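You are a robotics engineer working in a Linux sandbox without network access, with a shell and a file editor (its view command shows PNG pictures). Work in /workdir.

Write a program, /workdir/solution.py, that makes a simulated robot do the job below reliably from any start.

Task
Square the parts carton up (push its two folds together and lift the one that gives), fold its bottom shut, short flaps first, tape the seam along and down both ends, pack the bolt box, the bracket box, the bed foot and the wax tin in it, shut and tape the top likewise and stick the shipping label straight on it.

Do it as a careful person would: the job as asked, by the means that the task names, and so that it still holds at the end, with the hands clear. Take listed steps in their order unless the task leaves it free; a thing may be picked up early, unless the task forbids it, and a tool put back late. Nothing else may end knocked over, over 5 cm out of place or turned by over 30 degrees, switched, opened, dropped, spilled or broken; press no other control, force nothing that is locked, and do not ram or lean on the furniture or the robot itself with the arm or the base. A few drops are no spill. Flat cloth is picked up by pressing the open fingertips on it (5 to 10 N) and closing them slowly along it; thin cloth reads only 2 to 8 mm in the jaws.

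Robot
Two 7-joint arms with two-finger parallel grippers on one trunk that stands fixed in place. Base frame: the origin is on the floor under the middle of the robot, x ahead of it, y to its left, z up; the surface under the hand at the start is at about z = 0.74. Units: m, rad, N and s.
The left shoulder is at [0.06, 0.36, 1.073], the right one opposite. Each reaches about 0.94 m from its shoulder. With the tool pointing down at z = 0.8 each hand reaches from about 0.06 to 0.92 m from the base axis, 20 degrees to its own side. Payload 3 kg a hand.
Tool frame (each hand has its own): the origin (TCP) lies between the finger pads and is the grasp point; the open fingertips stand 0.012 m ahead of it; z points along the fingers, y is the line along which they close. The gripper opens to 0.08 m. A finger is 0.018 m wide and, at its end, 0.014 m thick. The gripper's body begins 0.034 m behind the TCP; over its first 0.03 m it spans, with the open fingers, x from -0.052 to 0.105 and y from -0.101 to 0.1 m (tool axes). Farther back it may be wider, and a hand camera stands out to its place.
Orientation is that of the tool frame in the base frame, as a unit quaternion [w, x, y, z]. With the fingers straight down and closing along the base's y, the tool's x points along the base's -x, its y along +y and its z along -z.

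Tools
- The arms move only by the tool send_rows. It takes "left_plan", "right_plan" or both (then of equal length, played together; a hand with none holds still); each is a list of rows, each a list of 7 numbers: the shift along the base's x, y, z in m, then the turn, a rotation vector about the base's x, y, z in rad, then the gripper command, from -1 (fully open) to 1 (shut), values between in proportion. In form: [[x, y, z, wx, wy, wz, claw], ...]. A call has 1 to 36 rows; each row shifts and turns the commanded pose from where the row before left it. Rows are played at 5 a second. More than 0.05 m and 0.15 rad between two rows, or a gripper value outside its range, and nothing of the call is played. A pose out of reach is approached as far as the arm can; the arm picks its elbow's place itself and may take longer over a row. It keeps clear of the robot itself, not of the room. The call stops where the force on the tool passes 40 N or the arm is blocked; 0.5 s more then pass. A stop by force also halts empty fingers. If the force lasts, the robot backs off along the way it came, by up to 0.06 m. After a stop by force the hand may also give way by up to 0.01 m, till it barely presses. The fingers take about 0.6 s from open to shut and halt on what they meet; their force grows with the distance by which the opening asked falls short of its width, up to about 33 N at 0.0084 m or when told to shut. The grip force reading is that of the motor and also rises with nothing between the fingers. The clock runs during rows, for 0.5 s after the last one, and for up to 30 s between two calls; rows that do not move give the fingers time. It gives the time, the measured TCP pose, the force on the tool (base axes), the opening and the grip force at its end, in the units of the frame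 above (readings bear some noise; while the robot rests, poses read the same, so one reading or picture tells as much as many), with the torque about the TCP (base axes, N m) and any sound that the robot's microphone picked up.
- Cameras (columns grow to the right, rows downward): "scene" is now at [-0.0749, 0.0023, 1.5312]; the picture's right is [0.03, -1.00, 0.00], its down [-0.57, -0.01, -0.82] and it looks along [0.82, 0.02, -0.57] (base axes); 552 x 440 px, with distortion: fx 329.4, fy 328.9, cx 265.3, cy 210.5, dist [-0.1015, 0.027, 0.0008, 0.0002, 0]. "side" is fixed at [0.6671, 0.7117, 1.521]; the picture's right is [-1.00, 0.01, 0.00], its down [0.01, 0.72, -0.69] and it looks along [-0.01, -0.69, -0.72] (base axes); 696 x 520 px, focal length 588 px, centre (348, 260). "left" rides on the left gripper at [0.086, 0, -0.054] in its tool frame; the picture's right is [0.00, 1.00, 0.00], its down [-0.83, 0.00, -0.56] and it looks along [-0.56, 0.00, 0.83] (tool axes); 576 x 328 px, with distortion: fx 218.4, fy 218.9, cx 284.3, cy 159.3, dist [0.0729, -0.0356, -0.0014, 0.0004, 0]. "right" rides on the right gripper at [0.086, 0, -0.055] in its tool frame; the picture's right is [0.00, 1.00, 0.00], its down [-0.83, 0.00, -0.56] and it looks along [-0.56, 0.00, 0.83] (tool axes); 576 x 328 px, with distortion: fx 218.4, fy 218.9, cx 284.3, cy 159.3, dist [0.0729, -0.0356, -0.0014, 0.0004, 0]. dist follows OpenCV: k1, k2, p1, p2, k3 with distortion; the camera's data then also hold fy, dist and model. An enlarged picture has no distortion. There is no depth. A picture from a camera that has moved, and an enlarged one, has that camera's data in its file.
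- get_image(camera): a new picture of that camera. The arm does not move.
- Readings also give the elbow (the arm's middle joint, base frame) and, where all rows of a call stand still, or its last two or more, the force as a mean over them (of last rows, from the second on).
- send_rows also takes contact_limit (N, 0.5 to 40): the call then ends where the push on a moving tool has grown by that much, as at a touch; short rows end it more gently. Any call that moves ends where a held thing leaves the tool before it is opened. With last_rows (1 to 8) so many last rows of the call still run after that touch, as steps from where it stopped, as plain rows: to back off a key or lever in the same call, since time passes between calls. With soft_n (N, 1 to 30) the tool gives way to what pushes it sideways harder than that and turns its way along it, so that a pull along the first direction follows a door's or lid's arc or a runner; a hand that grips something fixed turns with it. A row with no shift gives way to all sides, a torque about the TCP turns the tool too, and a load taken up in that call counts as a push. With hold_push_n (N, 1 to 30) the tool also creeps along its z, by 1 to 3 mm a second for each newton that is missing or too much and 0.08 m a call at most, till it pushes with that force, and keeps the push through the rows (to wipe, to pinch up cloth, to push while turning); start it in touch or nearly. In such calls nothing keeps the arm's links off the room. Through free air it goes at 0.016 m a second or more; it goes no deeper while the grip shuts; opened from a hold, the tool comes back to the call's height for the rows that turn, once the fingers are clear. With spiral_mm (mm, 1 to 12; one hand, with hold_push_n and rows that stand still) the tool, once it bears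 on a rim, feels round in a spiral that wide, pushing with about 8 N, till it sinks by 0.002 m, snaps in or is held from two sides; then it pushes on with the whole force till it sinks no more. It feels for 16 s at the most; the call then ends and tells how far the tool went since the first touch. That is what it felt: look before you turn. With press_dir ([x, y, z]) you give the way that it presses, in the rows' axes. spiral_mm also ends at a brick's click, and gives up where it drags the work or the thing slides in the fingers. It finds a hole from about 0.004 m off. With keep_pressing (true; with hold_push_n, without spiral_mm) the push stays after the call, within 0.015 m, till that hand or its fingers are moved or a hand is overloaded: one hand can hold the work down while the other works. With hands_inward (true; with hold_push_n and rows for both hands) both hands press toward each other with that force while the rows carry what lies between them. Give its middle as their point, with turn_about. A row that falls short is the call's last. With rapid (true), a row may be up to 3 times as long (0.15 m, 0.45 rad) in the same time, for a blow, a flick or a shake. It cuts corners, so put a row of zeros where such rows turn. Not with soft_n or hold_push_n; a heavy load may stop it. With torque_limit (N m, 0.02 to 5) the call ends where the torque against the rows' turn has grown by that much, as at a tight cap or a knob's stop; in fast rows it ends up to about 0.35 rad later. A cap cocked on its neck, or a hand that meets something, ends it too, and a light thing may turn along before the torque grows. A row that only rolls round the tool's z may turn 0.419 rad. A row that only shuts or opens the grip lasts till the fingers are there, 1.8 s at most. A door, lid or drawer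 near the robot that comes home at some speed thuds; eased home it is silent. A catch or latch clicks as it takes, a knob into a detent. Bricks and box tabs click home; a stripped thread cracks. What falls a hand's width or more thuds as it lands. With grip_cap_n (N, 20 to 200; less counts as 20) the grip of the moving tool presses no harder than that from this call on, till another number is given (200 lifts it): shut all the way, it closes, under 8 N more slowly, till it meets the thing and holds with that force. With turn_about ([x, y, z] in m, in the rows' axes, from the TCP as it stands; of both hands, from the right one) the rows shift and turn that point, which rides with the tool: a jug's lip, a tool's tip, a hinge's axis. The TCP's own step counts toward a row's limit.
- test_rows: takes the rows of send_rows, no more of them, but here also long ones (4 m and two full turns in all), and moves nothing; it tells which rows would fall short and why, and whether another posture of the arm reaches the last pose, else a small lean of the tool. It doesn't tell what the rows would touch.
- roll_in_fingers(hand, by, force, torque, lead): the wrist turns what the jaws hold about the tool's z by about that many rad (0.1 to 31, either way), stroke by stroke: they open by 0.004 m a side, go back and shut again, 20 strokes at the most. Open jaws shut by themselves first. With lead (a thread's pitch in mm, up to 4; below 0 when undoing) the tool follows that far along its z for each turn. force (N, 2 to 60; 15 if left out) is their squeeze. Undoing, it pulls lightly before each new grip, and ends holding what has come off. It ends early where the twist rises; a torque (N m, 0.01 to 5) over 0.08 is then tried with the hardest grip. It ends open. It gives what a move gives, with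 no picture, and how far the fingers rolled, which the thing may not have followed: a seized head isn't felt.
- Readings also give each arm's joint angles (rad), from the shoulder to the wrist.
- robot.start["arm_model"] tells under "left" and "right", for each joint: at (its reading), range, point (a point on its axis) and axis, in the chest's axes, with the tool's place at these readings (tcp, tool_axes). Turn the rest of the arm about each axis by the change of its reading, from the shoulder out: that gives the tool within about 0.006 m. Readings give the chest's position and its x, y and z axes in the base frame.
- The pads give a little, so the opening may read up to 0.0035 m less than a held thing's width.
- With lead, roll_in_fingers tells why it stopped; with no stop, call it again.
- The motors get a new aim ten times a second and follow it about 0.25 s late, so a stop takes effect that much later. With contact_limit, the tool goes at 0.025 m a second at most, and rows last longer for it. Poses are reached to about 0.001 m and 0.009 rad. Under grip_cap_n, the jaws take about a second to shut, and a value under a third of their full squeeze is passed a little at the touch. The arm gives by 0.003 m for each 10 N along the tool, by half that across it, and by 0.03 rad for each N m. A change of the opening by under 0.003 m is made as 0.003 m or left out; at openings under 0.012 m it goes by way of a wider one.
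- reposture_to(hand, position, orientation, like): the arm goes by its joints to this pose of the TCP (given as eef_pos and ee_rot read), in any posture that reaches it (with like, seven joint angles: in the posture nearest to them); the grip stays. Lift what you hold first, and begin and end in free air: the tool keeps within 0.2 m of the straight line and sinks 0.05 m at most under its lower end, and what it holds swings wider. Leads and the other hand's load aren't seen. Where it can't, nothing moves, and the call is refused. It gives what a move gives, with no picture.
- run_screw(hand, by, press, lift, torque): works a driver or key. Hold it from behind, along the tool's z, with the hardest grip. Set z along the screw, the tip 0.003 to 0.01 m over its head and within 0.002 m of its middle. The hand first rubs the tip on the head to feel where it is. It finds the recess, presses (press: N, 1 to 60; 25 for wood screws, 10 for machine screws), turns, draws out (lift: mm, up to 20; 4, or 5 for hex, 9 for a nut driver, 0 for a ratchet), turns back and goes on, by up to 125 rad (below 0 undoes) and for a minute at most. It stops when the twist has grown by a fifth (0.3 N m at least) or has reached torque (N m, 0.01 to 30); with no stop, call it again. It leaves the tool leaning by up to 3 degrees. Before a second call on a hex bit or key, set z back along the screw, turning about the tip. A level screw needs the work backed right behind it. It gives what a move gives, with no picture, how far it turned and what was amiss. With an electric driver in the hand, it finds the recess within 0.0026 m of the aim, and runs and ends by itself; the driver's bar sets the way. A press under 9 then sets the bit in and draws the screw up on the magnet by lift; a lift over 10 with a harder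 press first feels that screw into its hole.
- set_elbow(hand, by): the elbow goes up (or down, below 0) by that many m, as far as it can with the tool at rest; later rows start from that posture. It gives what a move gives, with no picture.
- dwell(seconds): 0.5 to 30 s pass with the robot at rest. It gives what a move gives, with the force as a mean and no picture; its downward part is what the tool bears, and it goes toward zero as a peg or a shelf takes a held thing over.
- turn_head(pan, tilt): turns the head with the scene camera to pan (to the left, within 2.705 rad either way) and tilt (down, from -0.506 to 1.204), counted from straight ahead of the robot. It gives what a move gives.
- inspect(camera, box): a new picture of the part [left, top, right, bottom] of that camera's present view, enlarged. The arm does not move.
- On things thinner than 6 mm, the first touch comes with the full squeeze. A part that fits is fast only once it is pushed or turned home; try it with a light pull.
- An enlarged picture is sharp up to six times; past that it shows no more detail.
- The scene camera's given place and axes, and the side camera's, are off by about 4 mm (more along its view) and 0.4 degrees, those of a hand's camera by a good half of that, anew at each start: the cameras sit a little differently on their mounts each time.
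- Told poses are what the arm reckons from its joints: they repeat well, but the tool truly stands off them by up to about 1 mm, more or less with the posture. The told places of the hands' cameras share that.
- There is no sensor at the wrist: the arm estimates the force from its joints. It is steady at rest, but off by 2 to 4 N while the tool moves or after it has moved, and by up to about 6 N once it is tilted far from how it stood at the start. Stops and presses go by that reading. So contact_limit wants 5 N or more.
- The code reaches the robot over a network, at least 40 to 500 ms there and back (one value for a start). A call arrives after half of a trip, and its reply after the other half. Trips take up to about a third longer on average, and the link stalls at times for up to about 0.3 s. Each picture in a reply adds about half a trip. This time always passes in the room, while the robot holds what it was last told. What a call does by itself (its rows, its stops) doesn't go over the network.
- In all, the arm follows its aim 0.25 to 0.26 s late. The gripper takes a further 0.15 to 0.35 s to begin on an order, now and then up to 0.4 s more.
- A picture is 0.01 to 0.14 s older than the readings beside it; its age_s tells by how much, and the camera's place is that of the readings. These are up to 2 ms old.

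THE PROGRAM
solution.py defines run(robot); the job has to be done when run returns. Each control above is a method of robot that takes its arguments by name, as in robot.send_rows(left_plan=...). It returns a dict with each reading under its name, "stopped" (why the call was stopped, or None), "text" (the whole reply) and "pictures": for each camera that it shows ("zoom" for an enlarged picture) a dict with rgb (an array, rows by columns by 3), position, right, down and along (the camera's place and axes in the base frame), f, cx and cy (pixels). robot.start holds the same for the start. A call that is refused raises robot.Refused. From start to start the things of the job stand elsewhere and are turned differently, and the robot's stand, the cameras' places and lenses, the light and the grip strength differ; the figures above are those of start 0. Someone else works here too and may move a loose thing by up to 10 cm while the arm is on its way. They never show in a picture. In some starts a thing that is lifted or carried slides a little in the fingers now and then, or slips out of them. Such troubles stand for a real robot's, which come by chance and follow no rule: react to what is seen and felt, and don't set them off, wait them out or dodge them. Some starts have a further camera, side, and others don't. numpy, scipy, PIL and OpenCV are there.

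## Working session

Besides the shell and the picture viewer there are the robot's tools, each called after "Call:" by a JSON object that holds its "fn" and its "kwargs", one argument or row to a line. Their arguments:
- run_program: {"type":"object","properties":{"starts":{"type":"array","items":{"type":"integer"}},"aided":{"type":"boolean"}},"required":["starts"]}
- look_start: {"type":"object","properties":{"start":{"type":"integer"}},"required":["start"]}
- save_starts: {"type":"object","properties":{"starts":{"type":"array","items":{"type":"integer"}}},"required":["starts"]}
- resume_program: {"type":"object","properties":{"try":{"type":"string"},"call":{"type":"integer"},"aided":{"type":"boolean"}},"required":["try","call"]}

Start 0 reads:
t: 0.0
left_eef_pos: [0.5585, 0.2232, 1.0155]
left_ee_rot: [-0.001, 0.0, 1.0, 0.0]
left_wrist_force: [0.0, 0.0, 0.0]
left_wrist_torque: [0.0, 0.0, 0.0]
left_finger_gap: 0.08
left_grasp_force: 0.0
left_joint angles: [0.185, -0.026, 0.082, 2.251, 0.003, 0.916, 0.265]
left_elbow: [0.132, 0.3398, 1.3911]
right_eef_pos: [0.6131, -0.2674, 1.0733]
right_ee_rot: [0.001, 0.0, 1.0, 0.0]
right_wrist_force: [0.0, 0.0, 0.0]
right_wrist_torque: [0.0, 0.0, 0.0]
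right_finger_gap: 0.08
right_grasp_force: 0.0
right_joint angles: [0.086, 0.037, 0.08, 2.018, -0.003, 1.086, 0.169]
right_elbow: [0.153, -0.3449, 1.3861]
chest position: [-0.0001, -0.0, 1.0729]
chest axes: [[1.0, -0.0002, 0.0], [0.0002, 1.0, 0.0], [0.0, 0.0, 1.0]]
head pan, tilt: [0.026, 0.609]
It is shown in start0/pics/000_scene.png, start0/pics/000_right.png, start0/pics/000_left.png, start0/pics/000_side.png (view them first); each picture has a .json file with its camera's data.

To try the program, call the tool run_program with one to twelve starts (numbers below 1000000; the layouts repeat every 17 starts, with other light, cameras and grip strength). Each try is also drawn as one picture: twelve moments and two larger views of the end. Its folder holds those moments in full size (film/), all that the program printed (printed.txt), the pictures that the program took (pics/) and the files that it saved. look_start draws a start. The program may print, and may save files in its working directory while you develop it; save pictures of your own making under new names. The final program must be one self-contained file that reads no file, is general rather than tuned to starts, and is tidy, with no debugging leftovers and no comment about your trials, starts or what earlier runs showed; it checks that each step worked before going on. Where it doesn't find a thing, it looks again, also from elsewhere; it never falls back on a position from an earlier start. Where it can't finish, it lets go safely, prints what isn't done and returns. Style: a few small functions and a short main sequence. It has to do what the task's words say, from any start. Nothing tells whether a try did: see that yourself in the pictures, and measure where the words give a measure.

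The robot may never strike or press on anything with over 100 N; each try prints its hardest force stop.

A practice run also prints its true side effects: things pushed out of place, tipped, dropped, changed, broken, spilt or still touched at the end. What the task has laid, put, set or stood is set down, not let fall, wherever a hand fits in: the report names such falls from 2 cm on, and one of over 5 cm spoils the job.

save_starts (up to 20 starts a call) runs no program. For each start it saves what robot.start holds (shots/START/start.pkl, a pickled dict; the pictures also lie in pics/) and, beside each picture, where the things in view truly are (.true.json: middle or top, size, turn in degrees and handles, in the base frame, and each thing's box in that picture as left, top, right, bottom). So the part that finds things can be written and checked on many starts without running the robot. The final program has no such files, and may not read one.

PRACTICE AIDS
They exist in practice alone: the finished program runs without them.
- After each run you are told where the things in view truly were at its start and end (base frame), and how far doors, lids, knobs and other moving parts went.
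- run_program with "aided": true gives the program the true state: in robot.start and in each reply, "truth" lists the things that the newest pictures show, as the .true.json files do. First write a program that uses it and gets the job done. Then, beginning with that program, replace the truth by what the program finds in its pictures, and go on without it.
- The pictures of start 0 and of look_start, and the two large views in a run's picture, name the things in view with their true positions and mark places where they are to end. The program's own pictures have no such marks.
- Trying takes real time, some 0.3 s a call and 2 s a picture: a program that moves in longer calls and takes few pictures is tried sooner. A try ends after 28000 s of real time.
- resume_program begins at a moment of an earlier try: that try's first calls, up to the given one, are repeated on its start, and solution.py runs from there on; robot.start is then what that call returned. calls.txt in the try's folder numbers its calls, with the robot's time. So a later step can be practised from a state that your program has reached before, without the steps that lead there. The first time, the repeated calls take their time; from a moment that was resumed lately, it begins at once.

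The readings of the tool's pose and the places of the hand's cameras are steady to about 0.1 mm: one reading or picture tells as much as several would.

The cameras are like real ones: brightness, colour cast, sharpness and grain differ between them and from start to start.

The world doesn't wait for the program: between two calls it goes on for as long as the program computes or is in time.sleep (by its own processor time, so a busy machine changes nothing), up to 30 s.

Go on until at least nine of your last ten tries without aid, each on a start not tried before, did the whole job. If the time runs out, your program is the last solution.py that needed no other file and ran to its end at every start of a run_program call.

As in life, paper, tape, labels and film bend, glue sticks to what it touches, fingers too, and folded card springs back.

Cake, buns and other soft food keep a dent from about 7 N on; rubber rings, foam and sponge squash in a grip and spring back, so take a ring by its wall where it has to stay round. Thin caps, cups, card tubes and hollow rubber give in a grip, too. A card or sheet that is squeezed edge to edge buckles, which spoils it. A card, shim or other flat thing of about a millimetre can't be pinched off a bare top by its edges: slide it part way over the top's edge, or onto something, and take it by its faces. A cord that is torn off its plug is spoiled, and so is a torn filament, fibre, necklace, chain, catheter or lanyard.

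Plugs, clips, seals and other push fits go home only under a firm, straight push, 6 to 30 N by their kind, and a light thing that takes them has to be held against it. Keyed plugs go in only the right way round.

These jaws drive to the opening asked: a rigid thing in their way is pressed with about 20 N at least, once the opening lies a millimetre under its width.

```bash
cd /workdir; ls -laR . | head -50; cat start0/pics/*.json; nproc; free -g; python3 -V
```

```text
.:
total 16
drwxr-xr-x  4 agent agent 4096 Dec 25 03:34 .
drwxr-xr-x 22 root  root  4096 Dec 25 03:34 ..
drwxr-xr-x  2 agent agent 4096 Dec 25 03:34 pics
drwxr-xr-x  3 agent agent 4096 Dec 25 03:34 start0

./pics:
total 8
drwxr-xr-x 2 agent agent 4096 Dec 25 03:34 .
drwxr-xr-x 4 agent agent 4096 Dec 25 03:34 ..

./start0:
total 12
drwxr-xr-x 3 agent agent 4096 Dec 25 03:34 .
drwxr-xr-x 4 agent agent 4096 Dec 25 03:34 ..
drwxr-xr-x 2 agent agent 4096 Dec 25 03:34 pics

./start0/pics:
total 1524
drwxr-xr-x 2 agent agent   4096 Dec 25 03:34 .
drwxr-xr-x 3 agent agent   4096 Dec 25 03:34 ..
-rw-r--r-- 1 agent agent    270 Jan  1  1970 000_left.json
-rw-r--r-- 1 agent agent 261134 Jan  1  1970 000_left.png
-rw-r--r-- 1 agent agent    271 Jan  1  1970 000_right.json
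-rw-r--r-- 1 agent agent 295721 Jan  1  1970 000_right.png
-rw-r--r-- 1 agent agent    276 Jan  1  1970 000_scene.json
-rw-r--r-- 1 agent agent 390059 Jan  1  1970 000_scene.png
-rw-r--r-- 1 agent agent    197 Jan  1  1970 000_side.json
-rw-r--r-- 1 agent agent 578537 Jan  1  1970 000_side.png
{"position": [0.4732, 0.223, 1.0688], "right": [-0.0, 1.0, 0.0011], "down": [0.8282, -0.0006, 0.5604], "along": [0.5604, 0.001, -0.8282], "f": 218.4, "cx": 284.3, "cy": 159.3, "fy": 218.9, "dist": [0.0729, -0.0356, -0.0014, 0.0004, 0], "model": "radial", "age_s": 0.017}{"position": [0.527, -0.2669, 1.1286], "right": [0.001, 1.0, 0.0014], "down": [0.8265, -0.0016, 0.563], "along": [0.563, 0.0006, -0.8265], "f": 218.4, "cx": 284.3, "cy": 159.3, "fy": 218.9, "dist": [0.0729, -0.0356, -0.0014, 0.0004, 0], "model": "radial", "age_s": 0.042}{"position": [-0.0749, 0.0023, 1.5312], "right": [0.0251, -0.9997, 0.0], "down": [-0.5724, -0.0144, -0.8199], "along": [0.8196, 0.0206, -0.5726], "f": 329.4, "cx": 265.3, "cy": 210.5, "fy": 328.9, "dist": [-0.1015, 0.027, 0.0008, 0.0002, 0], "model": "radial", "age_s": 0.022}{"position": [0.6671, 0.7117, 1.521], "right": [-0.9999, 0.0106, 0.0], "down": [0.0077, 0.7241, -0.6897], "along": [-0.0073, -0.6897, -0.7241], "f": 587.9, "cx": 348.0, "cy": 260.0, "age_s": 0.045}2
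               total        used        free      shared  buff/cache   available
Mem:               3           0           3           0           0           3
Swap:              0           0           0
Python 3.13.15
```

View /workdir/start0/pics/000_scene.png

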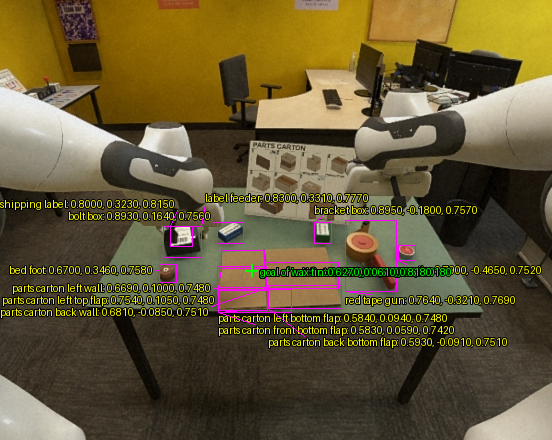

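View /workdir/start0/pics/000_side.png

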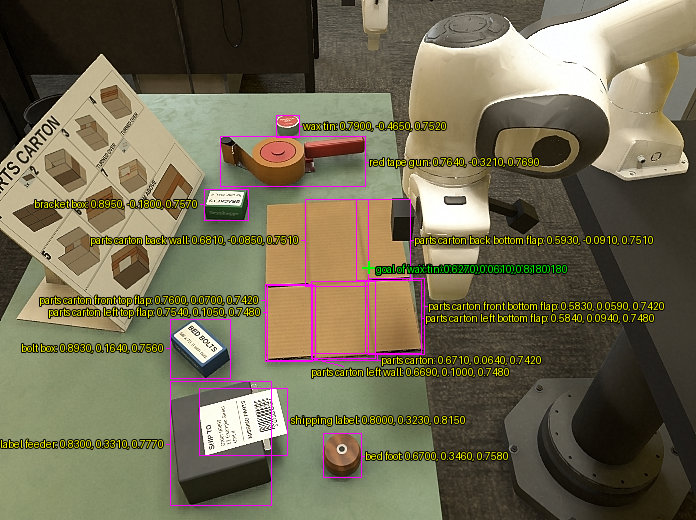

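View /workdir/start0/pics/000_left.png

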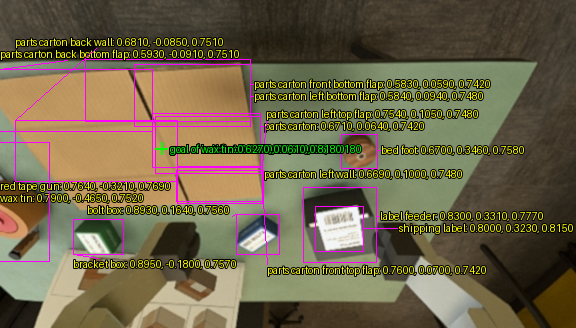

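View /workdir/start0/pics/000_right.png

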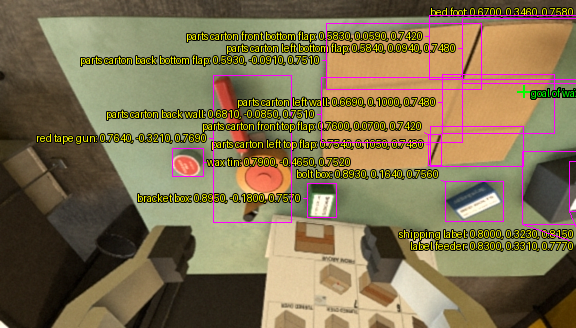

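Call:
{"fn": "save_starts", "kwargs": {
  "starts": [0,1,2,3,4,5,6,7,8,9,10,11,12,13,14,15,16]
}}

```text
shots/0: start.pkl, pics/000_scene.true.json, pics/000_right.true.json, pics/000_left.true.json, pics/000_side.true.json
shots/1: start.pkl, pics/000_scene.true.json, pics/000_right.true.json, pics/000_left.true.json, pics/000_side.true.json
shots/2: start.pkl, pics/000_scene.true.json, pics/000_right.true.json, pics/000_left.true.json, pics/000_side.true.json
shots/3: start.pkl, pics/000_scene.true.json, pics/000_right.true.json, pics/000_left.true.json, pics/000_side.true.json
shots/4: start.pkl, pics/000_scene.true.json, pics/000_right.true.json, pics/000_left.true.json, pics/000_side.true.json
shots/5: start.pkl, pics/000_scene.true.json, pics/000_right.true.json, pics/000_left.true.json, pics/000_side.true.json
shots/6: start.pkl, pics/000_scene.true.json, pics/000_right.true.json, pics/000_left.true.json, pics/000_side.true.json
shots/7: start.pkl, pics/000_scene.true.json, pics/000_right.true.json, pics/000_left.true.json, pics/000_side.true.json
shots/8: start.pkl, pics/000_scene.true.json, pics/000_right.true.json, pics/000_left.true.json, pics/000_side.true.json
shots/9: start.pkl, pics/000_scene.true.json, pics/000_right.true.json, pics/000_left.true.json, pics/000_side.true.json
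shots/10: start.pkl, pics/000_scene.true.json, pics/000_right.true.json, pics/000_left.true.json, pics/000_side.true.json
shots/11: start.pkl, pics/000_scene.true.json, pics/000_right.true.json, pics/000_left.true.json, pics/000_side.true.json
shots/12: start.pkl, pics/000_scene.true.json, pics/000_right.true.json, pics/000_left.true.json, pics/000_side.true.json
shots/13: start.pkl, pics/000_scene.true.json, pics/000_right.true.json, pics/000_left.true.json, pics/000_side.true.json
shots/14: start.pkl, pics/000_scene.true.json, pics/000_right.true.json, pics/000_left.true.json, pics/000_side.true.json
shots/15: start.pkl, pics/000_scene.true.json, pics/000_right.true.json, pics/000_left.true.json, pics/000_side.true.json
shots/16: start.pkl, pics/000_scene.true.json, pics/000_right.true.json, pics/000_left.true.json, pics/000_side.true.json
```

```bash
cd /workdir; ls shots/0 shots/0/pics; python3 -c "
import json
d=json.load(open('shots/0/pics/000_scene.true.json'))
print(type(d))
if isinstance(d,dict):
  for k,v in d.items():
    if isinstance(v,list):
      for x in v: print(k,x)
    else: print(k,v)
else:
  for x in d: print(x)
"; python3 -c "
import pickle
d=pickle.load(open('shots/0/start.pkl','rb'))
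for k,v in d.items():
  if k=='pictures':
    for c,p in v.items(): print(c,{a:(b.shape if a=='rgb' else b) for a,b in p.items()})
  else: print(k,v)
"; pip list 2>/dev/null
```

```text
shots/0:
pics
start.pkl

shots/0/pics:
000_left.json
000_left.png
000_left.true.json
000_right.json
000_right.png
000_right.true.json
000_scene.json
000_scene.png
000_scene.true.json
000_side.json
000_side.png
000_side.true.json
<class 'dict'>
time_s 0.0
things {'name': 'parts carton', 'centre': [0.671, 0.064, 0.742], 'size': [0.22, 0.101, 0.004], 'yaw': -86.0, 'tilt': 0, 'foot_top_z': [0.74, 0.743]}
things {'name': 'bolt box', 'centre': [0.893, 0.164, 0.756], 'size': [0.085, 0.048, 0.032], 'yaw': 136.0, 'tilt': 0, 'foot_top_z': [0.74, 0.772], 'box': [217, 222, 243, 243]}
things {'name': 'parts carton inside', 'top': [0.627, 0.061, 0.818], 'size': [0.208, 0.138], 'yaw': -86.0}
things {'name': 'bracket box', 'centre': [0.895, -0.18, 0.757], 'size': [0.075, 0.052, 0.034], 'yaw': -3.0, 'tilt': 0, 'foot_top_z': [0.74, 0.774], 'box': [314, 222, 331, 243]}
things {'name': 'bed foot', 'centre': [0.67, 0.346, 0.758], 'size': [0.052, 0.052, 0.036], 'yaw': 161.0, 'tilt': 0, 'foot_top_z': [0.74, 0.776], 'box': [159, 264, 176, 282]}
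things {'name': 'wax tin', 'centre': [0.79, -0.465, 0.752], 'size': [0.053, 0.053, 0.025], 'yaw': -170.0, 'tilt': 0, 'foot_top_z': [0.74, 0.765], 'box': [398, 245, 415, 260]}
things {'name': 'shipping label', 'centre': [0.8, 0.323, 0.815], 'size': [0.07, 0.105, 0.0], 'yaw': -74.0, 'tilt': 0, 'foot_top_z': [0.814, 0.816], 'box': [170, 226, 192, 246]}
things {'name': 'parts carton left bottom flap', 'centre': [0.584, 0.094, 0.748], 'handles': [[0.556, 0.068, 0.749]], 'moves': 'turns', 'axis': [0.07, -1.0, 0.03], 'pivot': [0.622, 0.096, 0.748], 'now': 0.0, 'shut_open': [90.0, 0.0], 'box': [218, 287, 267, 310]}
things {'name': 'parts carton left wall', 'centre': [0.669, 0.1, 0.748], 'moves': 'turns', 'axis': [-1.0, -0.07, 0.0], 'pivot': [0.674, 0.025, 0.749], 'now': 2.0, 'shut_open': [90.0, 0.0], 'box': [217, 266, 266, 290]}
things {'name': 'parts carton front bottom flap', 'centre': [0.583, 0.059, 0.742], 'handles': [[0.551, 0.092, 0.742]], 'moves': 'turns', 'axis': [-0.07, 1.0, 0.0], 'pivot': [0.621, 0.061, 0.742], 'now': 0.0, 'shut_open': [90.0, 0.0], 'box': [218, 289, 291, 312]}
things {'name': 'parts carton left top flap', 'centre': [0.754, 0.105, 0.748], 'handles': [[0.783, 0.107, 0.748]], 'moves': 'turns', 'axis': [-0.07, 1.0, -0.03], 'pivot': [0.716, 0.103, 0.748], 'now': 0.0, 'shut_open': [90.0, 0.0], 'box': [221, 250, 264, 268]}
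things {'name': 'red tape gun', 'centre': [0.764, -0.321, 0.769], 'size': [0.307, 0.125, 0.058], 'yaw': 10.0, 'tilt': 0, 'foot_top_z': [0.74, 0.798], 'handles': [[0.675, -0.354, 0.769]], 'box': [345, 220, 396, 291]}
things {'name': 'parts carton back bottom flap', 'centre': [0.593, -0.091, 0.751], 'handles': [[0.565, -0.129, 0.751]], 'moves': 'turns', 'axis': [0.07, -1.0, 0.0], 'pivot': [0.631, -0.088, 0.751], 'now': 0.0, 'shut_open': [90.0, 0.0], 'box': [268, 285, 341, 308]}
things {'name': 'parts carton front top flap', 'centre': [0.76, 0.07, 0.742], 'handles': [[0.79, 0.072, 0.742]], 'moves': 'turns', 'axis': [0.07, -1.0, 0.0], 'pivot': [0.722, 0.068, 0.742], 'now': 0.0, 'shut_open': [90.0, 0.0]}
things {'name': 'parts carton back wall', 'centre': [0.681, -0.085, 0.751], 'moves': 'turns', 'axis': [-1.0, -0.07, 0.0], 'pivot': [0.689, -0.195, 0.749], 'now': 178.0, 'shut_open': [90.0, 0.0], 'box': [265, 262, 338, 288]}
things {'name': 'label feeder', 'centre': [0.83, 0.331, 0.777], 'size': [0.12, 0.118, 0.075], 'yaw': -74.0, 'tilt': 0, 'foot_top_z': [0.74, 0.815], 'box': [163, 226, 201, 257]}
stopped None
text t: 0.0
left_eef_pos: [0.5585, 0.2232, 1.0155]
left_ee_rot: [-0.001, 0.0, 1.0, 0.0]
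left_wrist_force: [0.0, 0.0, 0.0]
left_wrist_torque: [0.0, 0.0, 0.0]
left_finger_gap: 0.08
left_grasp_force: 0.0
left_joint angles: [0.185, -0.026, 0.082, 2.251, 0.003, 0.916, 0.265]
left_elbow: [0.132, 0.3398, 1.3911]
right_eef_pos: [0.6131, -0.2674, 1.0733]
right_ee_rot: [0.001, 0.0, 1.0, 0.0]
right_wrist_force: [0.0, 0.0, 0.0]
right_wrist_torque: [0.0, 0.0, 0.0]
right_finger_gap: 0.08
right_grasp_force: 0.0
right_joint angles: [0.086, 0.037, 0.08, 2.018, -0.003, 1.086, 0.169]
right_elbow: [0.153, -0.3449, 1.3861]
chest position: [-0.0001, -0.0, 1.0729]
chest axes: [[1.0, -0.0002, 0.0], [0.0002, 1.0, 0.0], [0.0, 0.0, 1.0]]
head pan, tilt: [0.026, 0.609]
t 0.0
left_eef_pos [0.5585, 0.2232, 1.0155]
left_ee_rot [-0.001, 0.0, 1.0, 0.0]
left_wrist_force [0.0, 0.0, 0.0]
left_wrist_torque [0.0, 0.0, 0.0]
left_finger_gap 0.08
left_grasp_force 0.0
left_joint angles [0.185, -0.026, 0.082, 2.251, 0.003, 0.916, 0.265]
left_elbow [0.132, 0.3398, 1.3911]
right_eef_pos [0.6131, -0.2674, 1.0733]
right_ee_rot [0.001, 0.0, 1.0, 0.0]
right_wrist_force [0.0, 0.0, 0.0]
right_wrist_torque [0.0, 0.0, 0.0]
right_finger_gap 0.08
right_grasp_force 0.0
right_joint angles [0.086, 0.037, 0.08, 2.018, -0.003, 1.086, 0.169]
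right_elbow [0.153, -0.3449, 1.3861]
chest position [-0.0001, -0.0, 1.0729]
chest axes [[1.0, -0.0002, 0.0], [0.0002, 1.0, 0.0], [0.0, 0.0, 1.0]]
head pan, tilt [0.026, 0.609]
scene {'position': array([-0.0749,  0.0023,  1.5312]), 'right': array([ 0.0251, -0.9997,  0.    ]), 'down': array([-0.5724, -0.0144, -0.8199]), 'along': array([ 0.8196,  0.0206, -0.5726]), 'f': 329.4, 'cx': 265.3, 'cy': 210.5, 'fy': 328.9, 'dist': array([-0.1015,  0.027 ,  0.0008,  0.0002,  0.    ]), 'model': 'radial', 'age_s': 0.022, 'rgb': (440, 552, 3)}
right {'position': array([ 0.527 , -0.2669,  1.1286]), 'right': array([0.001 , 1.    , 0.0014]), 'down': array([ 0.8265, -0.0016,  0.563 ]), 'along': array([ 5.630e-01,  6.000e-04, -8.265e-01]), 'f': 218.4, 'cx': 284.3, 'cy': 159.3, 'fy': 218.9, 'dist': array([ 0.0729, -0.0356, -0.0014,  0.0004,  0.    ]), 'model': 'radial', 'age_s': 0.042, 'rgb': (328, 576, 3)}
left {'position': array([0.4732, 0.223 , 1.0688]), 'right': array([-0.    ,  1.    ,  0.0011]), 'down': array([ 8.282e-01, -6.000e-04,  5.604e-01]), 'along': array([ 0.5604,  0.001 , -0.8282]), 'f': 218.4, 'cx': 284.3, 'cy': 159.3, 'fy': 218.9, 'dist': array([ 0.0729, -0.0356, -0.0014,  0.0004,  0.    ]), 'model': 'radial', 'age_s': 0.017, 'rgb': (328, 576, 3)}
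side {'position': array([0.6671, 0.7117, 1.521 ]), 'right': array([-0.9999,  0.0106,  0.    ]), 'down': array([ 0.0077,  0.7241, -0.6897]), 'along': array([-0.0073, -0.6897, -0.7241]), 'f': 587.9, 'cx': 348.0, 'cy': 260.0, 'age_s': 0.045, 'rgb': (520, 696, 3)}
arm_model {'left': {'at': [0.18535, -0.02583, 0.08168, 2.25147, 0.00314, 0.91682, 0.26599], 'range': [[-2.86234, 2.86234], [-1.72788, 1.72788], [-2.86234, 2.86234], [0.10472, 3.03687], [-2.86234, 2.86234], [-0.57596, 3.12414], [-3.64774, 2.07694]], 'point': [[0.06, 0.36, 0.0], [0.06, 0.36, 0.0], [0.052, 0.3615, 0.3159], [0.1316, 0.3397, 0.318], [0.4739, 0.2464, 0.1495], [0.4739, 0.2464, 0.1495], [0.5587, 0.2233, 0.0425]], 'axis': [[0.0, 0.0, -1.0], [0.1844, 0.9829, 0.0], [0.0253, -0.0047, -0.9997], [0.264, 0.9645, 0.0021], [-0.7653, 0.2081, 0.6091], [0.2622, 0.965, -0.0004], [0.001, 0.0001, 1.0]], 'slides': [False, False, False, False, False, False, False], 'tcp': [0.5586, 0.2233, -0.0575], 'tool_axes': [[-1.0, -0.0007, 0.001], [-0.0007, 1.0, -0.0001], [-0.001, -0.0001, -1.0]]}, 'right': {'at': [0.08622, 0.037, 0.08029, 2.0176, -0.00332, 1.08542, 0.1686], 'range': [[-2.86234, 2.86234], [-1.72788, 1.72788], [-2.86234, 2.86234], [0.10472, 3.03687], [-2.86234, 2.86234], [-0.57596, 3.12414], [-3.64774, 2.07694]], 'point': [[0.06, -0.36, 0.0], [0.06, -0.36, 0.0], [0.0717, -0.359, 0.3158], [0.153, -0.3453, 0.3127], [0.526, -0.2823, 0.2072], [0.526, -0.2823, 0.2072], [0.6129, -0.2675, 0.1003]], 'axis': [[0.0, 0.0, 1.0], [-0.0862, 0.9963, 0.0], [0.0369, 0.0032, 0.9993], [-0.1658, 0.9862, 0.003], [0.8728, 0.1481, -0.4651], [-0.1673, 0.9859, 0.0], [0.0015, 0.0002, -1.0]], 'slides': [False, False, False, False, False, False, False], 'tcp': [0.6131, -0.2675, 0.0003], 'tool_axes': [[-1.0, 0.0005, -0.0015], [0.0005, 1.0, 0.0002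], [0.0015, 0.0002, -1.0]]}}
```

```bash
cd /workdir; python3 -c "
import json,glob
for s in range(17):
  T={}
  for f in glob.glob(f'shots/{s}/pics/*.true.json'):
    for x in json.load(open(f))['things']: T[x['name']]=x
  print('---',s)
  for n in ['parts carton','parts carton inside','bolt box','bracket box','bed foot','wax tin','shipping label','label feeder']+[k for k in T if 'gun' in k]:
    if n in T:
      x=T[n]; print('  ',n,x.get('centre',x.get('top')),x['size'],x['yaw'],x.get('handles',''))
  print('   others',[k for k in T if 'carton' not in k])
"; python3 -c "
import json,glob
T={}
for f in glob.glob(f'shots/0/pics/*.true.json'):
    for x in json.load(open(f))['things']: T[x['name']]=x
for k in sorted(T): print(T[k])
"; python3 -c "import mujoco" ; python3 -c "import cv2,scipy,numpy;print(cv2.__version__,scipy.__version__,numpy.__version__)"; python3 -c "import matplotlib"; which gcc g++
```

```text
--- 0
   parts carton [0.671, 0.064, 0.742] [0.22, 0.101, 0.004] -86.0 
   parts carton inside [0.627, 0.061, 0.818] [0.208, 0.138] -86.0 
   bolt box [0.893, 0.164, 0.756] [0.085, 0.048, 0.032] 136.0 
   bracket box [0.895, -0.18, 0.757] [0.075, 0.052, 0.034] -3.0 
   bed foot [0.67, 0.346, 0.758] [0.052, 0.052, 0.036] 161.0 
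   wax tin [0.79, -0.465, 0.752] [0.053, 0.053, 0.025] -170.0 
   shipping label [0.8, 0.323, 0.815] [0.07, 0.105, 0.0] -74.0 
   label feeder [0.83, 0.331, 0.777] [0.12, 0.118, 0.075] -74.0 
   red tape gun [0.764, -0.321, 0.769] [0.307, 0.125, 0.058] 10.0 [[0.675, -0.354, 0.769]]
   others ['bolt box', 'bracket box', 'bed foot', 'wax tin', 'shipping label', 'red tape gun', 'label feeder']
--- 1
   parts carton [0.666, 0.1, 0.742] [0.22, 0.101, 0.004] -87.0 
   parts carton inside [0.621, 0.098, 0.818] [0.208, 0.138] -87.0 
   bolt box [0.656, 0.502, 0.756] [0.085, 0.048, 0.032] -43.0 
   bracket box [0.848, -0.452, 0.757] [0.075, 0.052, 0.034] 146.0 
   bed foot [0.652, 0.374, 0.758] [0.052, 0.052, 0.036] -129.0 
   wax tin [0.749, -0.495, 0.752] [0.053, 0.053, 0.025] 57.0 
   shipping label [0.906, 0.235, 0.815] [0.07, 0.105, 0.0] -83.0 
   red tape gun [0.764, -0.271, 0.769] [0.307, 0.125, 0.058] 10.0 [[0.675, -0.304, 0.769]]
   others ['bolt box', 'bracket box', 'bed foot', 'wax tin', 'shipping label', 'red tape gun']
--- 2
   parts carton [0.674, 0.247, 0.742] [0.22, 0.101, 0.004] -91.0 
   parts carton inside [0.63, 0.248, 0.818] [0.208, 0.138] -91.0 
   bolt box [0.626, 0.468, 0.756] [0.085, 0.048, 0.032] 110.0 
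   bracket box [0.912, -0.375, 0.757] [0.075, 0.052, 0.034] -137.0 
   bed foot [0.733, 0.545, 0.758] [0.052, 0.052, 0.036] 10.0 
   wax tin [0.68, -0.401, 0.752] [0.053, 0.053, 0.025] -62.0 
   shipping label [0.856, 0.38, 0.815] [0.07, 0.105, 0.0] -90.0 
   red tape gun [0.764, -0.221, 0.769] [0.307, 0.125, 0.058] 10.0 [[0.675, -0.254, 0.769]]
   others ['bolt box', 'bracket box', 'bed foot', 'wax tin', 'shipping label', 'red tape gun']
--- 3
   parts carton [0.715, 0.095, 0.742] [0.22, 0.101, 0.004] -90.0 
   parts carton inside [0.67, 0.095, 0.818] [0.208, 0.138] -90.0 
   bolt box [0.756, 0.483, 0.756] [0.085, 0.048, 0.032] 42.0 
   bracket box [0.839, -0.41, 0.757] [0.075, 0.052, 0.034] 16.0 
   bed foot [0.892, 0.223, 0.758] [0.052, 0.052, 0.036] 115.0 
   wax tin [0.715, -0.484, 0.752] [0.053, 0.053, 0.025] 119.0 
   shipping label [0.856, 0.33, 0.815] [0.07, 0.105, 0.0] -90.0 
   red tape gun [0.764, -0.271, 0.769] [0.307, 0.125, 0.058] 10.0 [[0.675, -0.304, 0.769]]
   others ['bolt box', 'bracket box', 'bed foot', 'wax tin', 'shipping label', 'red tape gun']
--- 4
   parts carton [0.7, 0.094, 0.742] [0.22, 0.101, 0.004] -93.0 
   parts carton inside [0.656, 0.096, 0.818] [0.208, 0.138] -93.0 
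   bolt box [0.626, 0.283, 0.756] [0.085, 0.048, 0.032] -10.0 
   bracket box [0.864, -0.425, 0.757] [0.075, 0.052, 0.034] 6.0 
   bed foot [0.877, 0.049, 0.758] [0.052, 0.052, 0.036] 10.0 
   wax tin [0.736, -0.444, 0.752] [0.053, 0.053, 0.025] -89.0 
   shipping label [0.834, 0.309, 0.815] [0.07, 0.105, 0.0] -112.0 
   red tape gun [0.764, -0.271, 0.769] [0.307, 0.125, 0.058] 10.0 [[0.675, -0.304, 0.769]]
   others ['bolt box', 'bracket box', 'bed foot', 'wax tin', 'shipping label', 'red tape gun']
--- 5
   parts carton [0.715, 0.095, 0.742] [0.22, 0.101, 0.004] -90.0 
   parts carton inside [0.67, 0.095, 0.818] [0.208, 0.138] -90.0 
   bolt box [0.692, 0.331, 0.756] [0.085, 0.048, 0.032] 173.0 
   bracket box [0.861, -0.474, 0.757] [0.075, 0.052, 0.034] -27.0 
   bed foot [0.821, 0.45, 0.758] [0.052, 0.052, 0.036] -124.0 
   wax tin [0.759, -0.483, 0.752] [0.053, 0.053, 0.025] 63.0 
   shipping label [0.856, 0.33, 0.815] [0.07, 0.105, 0.0] -90.0 
   label feeder [0.886, 0.33, 0.777] [0.12, 0.118, 0.075] -90.0 
   red tape gun [0.764, -0.271, 0.769] [0.307, 0.125, 0.058] 10.0 [[0.675, -0.304, 0.769]]
   others ['bolt box', 'bracket box', 'bed foot', 'wax tin', 'shipping label', 'red tape gun', 'label feeder']
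--- 6
   parts carton [0.728, 0.21, 0.742] [0.22, 0.101, 0.004] -93.0 
   parts carton inside [0.684, 0.213, 0.818] [0.208, 0.138] -93.0 
   bolt box [0.681, 0.524, 0.756] [0.085, 0.048, 0.032] -153.0 
   bracket box [0.785, -0.376, 0.757] [0.075, 0.052, 0.034] -153.0 
   bed foot [0.783, 0.569, 0.758] [0.052, 0.052, 0.036] -162.0 
   wax tin [0.656, -0.324, 0.752] [0.053, 0.053, 0.025] 166.0 
   shipping label [0.856, 0.43, 0.815] [0.07, 0.105, 0.0] -90.0 
   red tape gun [0.764, -0.171, 0.769] [0.307, 0.125, 0.058] 10.0 [[0.675, -0.204, 0.769]]
   others ['bolt box', 'bracket box', 'bed foot', 'wax tin', 'shipping label', 'red tape gun']
--- 7
   parts carton [0.657, 0.13, 0.742] [0.22, 0.101, 0.004] -72.0 
   parts carton inside [0.614, 0.116, 0.818] [0.208, 0.138] -72.0 
   bolt box [0.698, 0.413, 0.756] [0.085, 0.048, 0.032] -99.0 
   bracket box [0.811, -0.325, 0.757] [0.075, 0.052, 0.034] 24.0 
   bed foot [0.905, 0.266, 0.758] [0.052, 0.052, 0.036] 133.0 
   wax tin [0.669, -0.319, 0.752] [0.053, 0.053, 0.025] 17.0 
   shipping label [0.93, 0.381, 0.815] [0.07, 0.105, 0.0] -92.0 
   red tape gun [0.764, -0.171, 0.769] [0.307, 0.125, 0.058] 10.0 [[0.675, -0.204, 0.769]]
   others ['bolt box', 'bracket box', 'bed foot', 'wax tin', 'shipping label', 'red tape gun']
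--- 8
   parts carton [0.68, 0.177, 0.742] [0.22, 0.101, 0.004] -75.0 
   parts carton inside [0.636, 0.166, 0.818] [0.208, 0.138] -75.0 
   bolt box [0.865, 0.285, 0.756] [0.085, 0.048, 0.032] 134.0 
   bracket box [0.849, -0.395, 0.757] [0.075, 0.052, 0.034] -141.0 
   bed foot [0.603, 0.403, 0.758] [0.052, 0.052, 0.036] 99.0 
   wax tin [0.626, -0.375, 0.752] [0.053, 0.053, 0.025] -24.0 
   shipping label [0.842, 0.443, 0.815] [0.07, 0.105, 0.0] -110.0 
   red tape gun [0.764, -0.221, 0.769] [0.307, 0.125, 0.058] 10.0 [[0.675, -0.254, 0.769]]
   others ['bolt box', 'bracket box', 'bed foot', 'wax tin', 'shipping label', 'red tape gun']
--- 9
   parts carton inside [0.649, 0.08, 0.818] [0.208, 0.138] -89.0 
   bolt box [0.655, 0.387, 0.756] [0.085, 0.048, 0.032] 45.0 
   bracket box [0.797, -0.498, 0.757] [0.075, 0.052, 0.034] -118.0 
   bed foot [0.691, 0.24, 0.758] [0.052, 0.052, 0.036] -91.0 
   wax tin [0.644, -0.488, 0.752] [0.053, 0.053, 0.025] -151.0 
   shipping label [0.886, 0.2, 0.815] [0.07, 0.105, 0.0] -89.0 
   red tape gun [0.764, -0.321, 0.769] [0.307, 0.125, 0.058] 10.0 [[0.675, -0.354, 0.769]]
   others ['bolt box', 'bracket box', 'bed foot', 'wax tin', 'shipping label', 'red tape gun']
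--- 10
   parts carton [0.715, 0.195, 0.742] [0.22, 0.101, 0.004] -90.0 
   parts carton inside [0.67, 0.195, 0.818] [0.208, 0.138] -90.0 
   bolt box [0.601, 0.412, 0.756] [0.085, 0.048, 0.032] -167.0 
   bracket box [0.824, -0.357, 0.757] [0.075, 0.052, 0.034] -27.0 
   bed foot [0.941, 0.259, 0.758] [0.052, 0.052, 0.036] 156.0 
   wax tin [0.671, -0.371, 0.752] [0.053, 0.053, 0.025] 0.0 
   shipping label [0.856, 0.43, 0.815] [0.07, 0.105, 0.0] -90.0 
   red tape gun [0.764, -0.171, 0.769] [0.307, 0.125, 0.058] 10.0 [[0.675, -0.204, 0.769]]
   others ['bolt box', 'bracket box', 'bed foot', 'wax tin', 'shipping label', 'red tape gun']
--- 11
   parts carton [0.699, -0.121, 0.743] [0.22, 0.101, 0.004] -113.0 
   parts carton inside [0.657, -0.105, 0.82] [0.208, 0.138] -113.0 
   bolt box [0.747, 0.271, 0.756] [0.085, 0.048, 0.032] 21.0 
   bracket box [0.755, -0.56, 0.757] [0.075, 0.052, 0.034] -68.0 
   bed foot [0.858, 0.355, 0.758] [0.052, 0.052, 0.036] 97.0 
   wax tin [0.632, -0.541, 0.752] [0.053, 0.053, 0.025] -118.0 
   shipping label [0.886, 0.173, 0.815] [0.07, 0.105, 0.0] -95.0 
   others ['bolt box', 'bracket box', 'bed foot', 'wax tin', 'shipping label']
--- 12
   parts carton [0.715, 0.045, 0.742] [0.22, 0.101, 0.004] -90.0 
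   parts carton inside [0.67, 0.045, 0.818] [0.208, 0.138] -90.0 
   bolt box [0.611, 0.328, 0.756] [0.085, 0.048, 0.032] -166.0 
   bracket box [0.864, -0.484, 0.757] [0.075, 0.052, 0.034] 118.0 
   bed foot [0.852, 0.394, 0.758] [0.052, 0.052, 0.036] -37.0 
   wax tin [0.68, -0.487, 0.752] [0.053, 0.053, 0.025] 27.0 
   shipping label [0.856, 0.28, 0.815] [0.07, 0.105, 0.0] -90.0 
   red tape gun [0.764, -0.321, 0.769] [0.307, 0.125, 0.058] 10.0 [[0.675, -0.354, 0.769]]
   others ['bolt box', 'bracket box', 'bed foot', 'wax tin', 'shipping label', 'red tape gun']
--- 13
   parts carton [0.715, 0.095, 0.742] [0.22, 0.101, 0.004] -90.0 
   parts carton inside [0.67, 0.095, 0.818] [0.208, 0.138] -90.0 
   bolt box [0.813, 0.473, 0.756] [0.085, 0.048, 0.032] -8.0 
   bracket box [0.711, -0.484, 0.757] [0.075, 0.052, 0.034] -121.0 
   bed foot [0.626, 0.328, 0.758] [0.052, 0.052, 0.036] 38.0 
   wax tin [0.847, -0.43, 0.752] [0.053, 0.053, 0.025] 156.0 
   shipping label [0.856, 0.33, 0.815] [0.07, 0.105, 0.0] -90.0 
   label feeder [0.886, 0.33, 0.777] [0.12, 0.118, 0.075] -90.0 
   others ['bolt box', 'bracket box', 'bed foot', 'wax tin', 'shipping label', 'label feeder']
--- 14
   parts carton [0.715, 0.095, 0.742] [0.22, 0.101, 0.004] -90.0 
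   parts carton inside [0.67, 0.095, 0.818] [0.208, 0.138] -90.0 
   bolt box [0.91, 0.174, 0.756] [0.085, 0.048, 0.032] -165.0 
   bracket box [0.879, -0.418, 0.757] [0.075, 0.052, 0.034] 89.0 
   bed foot [0.792, 0.47, 0.758] [0.052, 0.052, 0.036] 39.0 
   wax tin [0.799, -0.483, 0.752] [0.053, 0.053, 0.025] 31.0 
   shipping label [0.856, 0.33, 0.815] [0.07, 0.105, 0.0] -90.0 
   red tape gun [0.764, -0.271, 0.769] [0.307, 0.125, 0.058] 10.0 [[0.675, -0.304, 0.769]]
   others ['bolt box', 'bracket box', 'bed foot', 'wax tin', 'shipping label', 'red tape gun']
--- 15
   parts carton [0.703, 0.102, 0.742] [0.22, 0.101, 0.004] -83.0 
   parts carton inside [0.659, 0.096, 0.818] [0.208, 0.138] -83.0 
   bolt box [0.658, 0.331, 0.756] [0.085, 0.048, 0.032] -15.0 
   bracket box [0.888, -0.417, 0.757] [0.075, 0.052, 0.034] 34.0 
   bed foot [0.801, 0.445, 0.758] [0.052, 0.052, 0.036] 31.0 
   wax tin [0.731, -0.453, 0.752] [0.053, 0.053, 0.025] 152.0 
   shipping label [0.879, 0.248, 0.815] [0.07, 0.105, 0.0] -75.0 
   red tape gun [0.764, -0.271, 0.769] [0.307, 0.125, 0.058] 10.0 [[0.675, -0.304, 0.769]]
   others ['bolt box', 'bracket box', 'bed foot', 'wax tin', 'shipping label', 'red tape gun']
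--- 16
   parts carton [0.703, 0.078, 0.742] [0.22, 0.101, 0.004] -104.0 
   parts carton inside [0.659, 0.089, 0.818] [0.208, 0.138] -104.0 
   bolt box [0.63, 0.309, 0.756] [0.085, 0.048, 0.032] -1.0 
   bracket box [0.932, -0.466, 0.757] [0.075, 0.052, 0.034] 107.0 
   bed foot [0.684, 0.436, 0.758] [0.052, 0.052, 0.036] -20.0 
   wax tin [0.618, -0.452, 0.752] [0.053, 0.053, 0.025] 54.0 
   shipping label [0.843, 0.324, 0.815] [0.07, 0.105, 0.0] -125.0 
   red tape gun [0.764, -0.271, 0.769] [0.307, 0.125, 0.058] 10.0 [[0.675, -0.304, 0.769]]
   others ['bolt box', 'bracket box', 'bed foot', 'wax tin', 'shipping label', 'red tape gun']
{'name': 'bed foot', 'centre': [0.67, 0.346, 0.758], 'size': [0.052, 0.052, 0.036], 'yaw': 161.0, 'tilt': 0, 'foot_top_z': [0.74, 0.776], 'box': [341, 134, 377, 168]}
{'name': 'bolt box', 'centre': [0.893, 0.164, 0.756], 'size': [0.085, 0.048, 0.032], 'yaw': 136.0, 'tilt': 0, 'foot_top_z': [0.74, 0.772], 'box': [236, 214, 279, 254]}
{'name': 'bracket box', 'centre': [0.895, -0.18, 0.757], 'size': [0.075, 0.052, 0.034], 'yaw': -3.0, 'tilt': 0, 'foot_top_z': [0.74, 0.774], 'box': [73, 219, 123, 254]}
{'name': 'label feeder', 'centre': [0.83, 0.331, 0.777], 'size': [0.12, 0.118, 0.075], 'yaw': -74.0, 'tilt': 0, 'foot_top_z': [0.74, 0.815], 'box': [303, 187, 376, 262]}
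{'name': 'parts carton', 'centre': [0.671, 0.064, 0.742], 'size': [0.22, 0.101, 0.004], 'yaw': -86.0, 'tilt': 0, 'foot_top_z': [0.74, 0.743], 'box': [152, 113, 260, 167]}
{'name': 'parts carton back bottom flap', 'centre': [0.593, -0.091, 0.751], 'handles': [[0.565, -0.129, 0.751]], 'moves': 'turns', 'axis': [0.07, -1.0, 0.0], 'pivot': [0.631, -0.088, 0.751], 'now': 0.0, 'shut_open': [90.0, 0.0], 'box': [-17, 69, 152, 131]}
{'name': 'parts carton back wall', 'centre': [0.681, -0.085, 0.751], 'moves': 'turns', 'axis': [-1.0, -0.07, 0.0], 'pivot': [0.689, -0.195, 0.749], 'now': 178.0, 'shut_open': [90.0, 0.0], 'box': [15, 120, 177, 181]}
{'name': 'parts carton front bottom flap', 'centre': [0.583, 0.059, 0.742], 'handles': [[0.551, 0.092, 0.742]], 'moves': 'turns', 'axis': [-0.07, 1.0, 0.0], 'pivot': [0.621, 0.061, 0.742], 'now': 0.0, 'shut_open': [90.0, 0.0], 'box': [85, 59, 250, 121]}
{'name': 'parts carton front top flap', 'centre': [0.76, 0.07, 0.742], 'handles': [[0.79, 0.072, 0.742]], 'moves': 'turns', 'axis': [0.07, -1.0, 0.0], 'pivot': [0.722, 0.068, 0.742], 'now': 0.0, 'shut_open': [90.0, 0.0], 'box': [176, 170, 263, 201]}
{'name': 'parts carton inside', 'top': [0.627, 0.061, 0.818], 'size': [0.208, 0.138], 'yaw': -86.0}
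{'name': 'parts carton left bottom flap', 'centre': [0.584, 0.094, 0.748], 'handles': [[0.556, 0.068, 0.749]], 'moves': 'turns', 'axis': [0.07, -1.0, 0.03], 'pivot': [0.622, 0.096, 0.748], 'now': 0.0, 'shut_open': [90.0, 0.0], 'box': [134, 64, 250, 126]}
{'name': 'parts carton left top flap', 'centre': [0.754, 0.105, 0.748], 'handles': [[0.783, 0.107, 0.748]], 'moves': 'turns', 'axis': [-0.07, 1.0, -0.03], 'pivot': [0.716, 0.103, 0.748], 'now': 0.0, 'shut_open': [90.0, 0.0], 'box': [177, 166, 262, 203]}
{'name': 'parts carton left wall', 'centre': [0.669, 0.1, 0.748], 'moves': 'turns', 'axis': [-1.0, -0.07, 0.0], 'pivot': [0.674, 0.025, 0.749], 'now': 2.0, 'shut_open': [90.0, 0.0], 'box': [155, 116, 260, 173]}
{'name': 'red tape gun', 'centre': [0.764, -0.321, 0.769], 'size': [0.307, 0.125, 0.058], 'yaw': 10.0, 'tilt': 0, 'foot_top_z': [0.74, 0.798], 'handles': [[0.675, -0.354, 0.769]], 'box': [-46, 142, 49, 261]}
{'name': 'shipping label', 'centre': [0.8, 0.323, 0.815], 'size': [0.07, 0.105, 0.0], 'yaw': -74.0, 'tilt': 0, 'foot_top_z': [0.814, 0.816], 'box': [315, 206, 363, 251]}
{'name': 'wax tin', 'centre': [0.79, -0.465, 0.752], 'size': [0.053, 0.053, 0.025], 'yaw': -170.0, 'tilt': 0, 'foot_top_z': [0.74, 0.765], 'box': [-46, 184, -32, 212]}
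4.12.0 1.16.1 2.3.5Traceback (most recent call last):
  File "<string>", line 1, in <module>
    import matplotlib
ModuleNotFoundError: No module named 'matplotlib'
which: no gcc in (/usr/local/sbin:/usr/local/bin:/usr/sbin:/usr/bin:/sbin:/bin)
which: no g++ in (/usr/local/sbin:/usr/local/bin:/usr/sbin:/usr/bin:/sbin:/bin)
```

```bash
cd /workdir; python3 -c "
from PIL import Image
import pickle
W=Image.new('RGB',(696*3,520*2))
for k,rng in enumerate([range(0,6),range(6,12),range(12,17)]):
  W=Image.new('RGB',(696*3,520*2))
  for i,s in enumerate(rng):
    d=pickle.load(open(f'shots/{s}/start.pkl','rb'))
    W.paste(Image.fromarray(d['pictures']['side']['rgb']),(696*(i%3),520*(i//3)))
  W.save(f'/tmp/side{k}.png')
"
```

```text
(no output)
```

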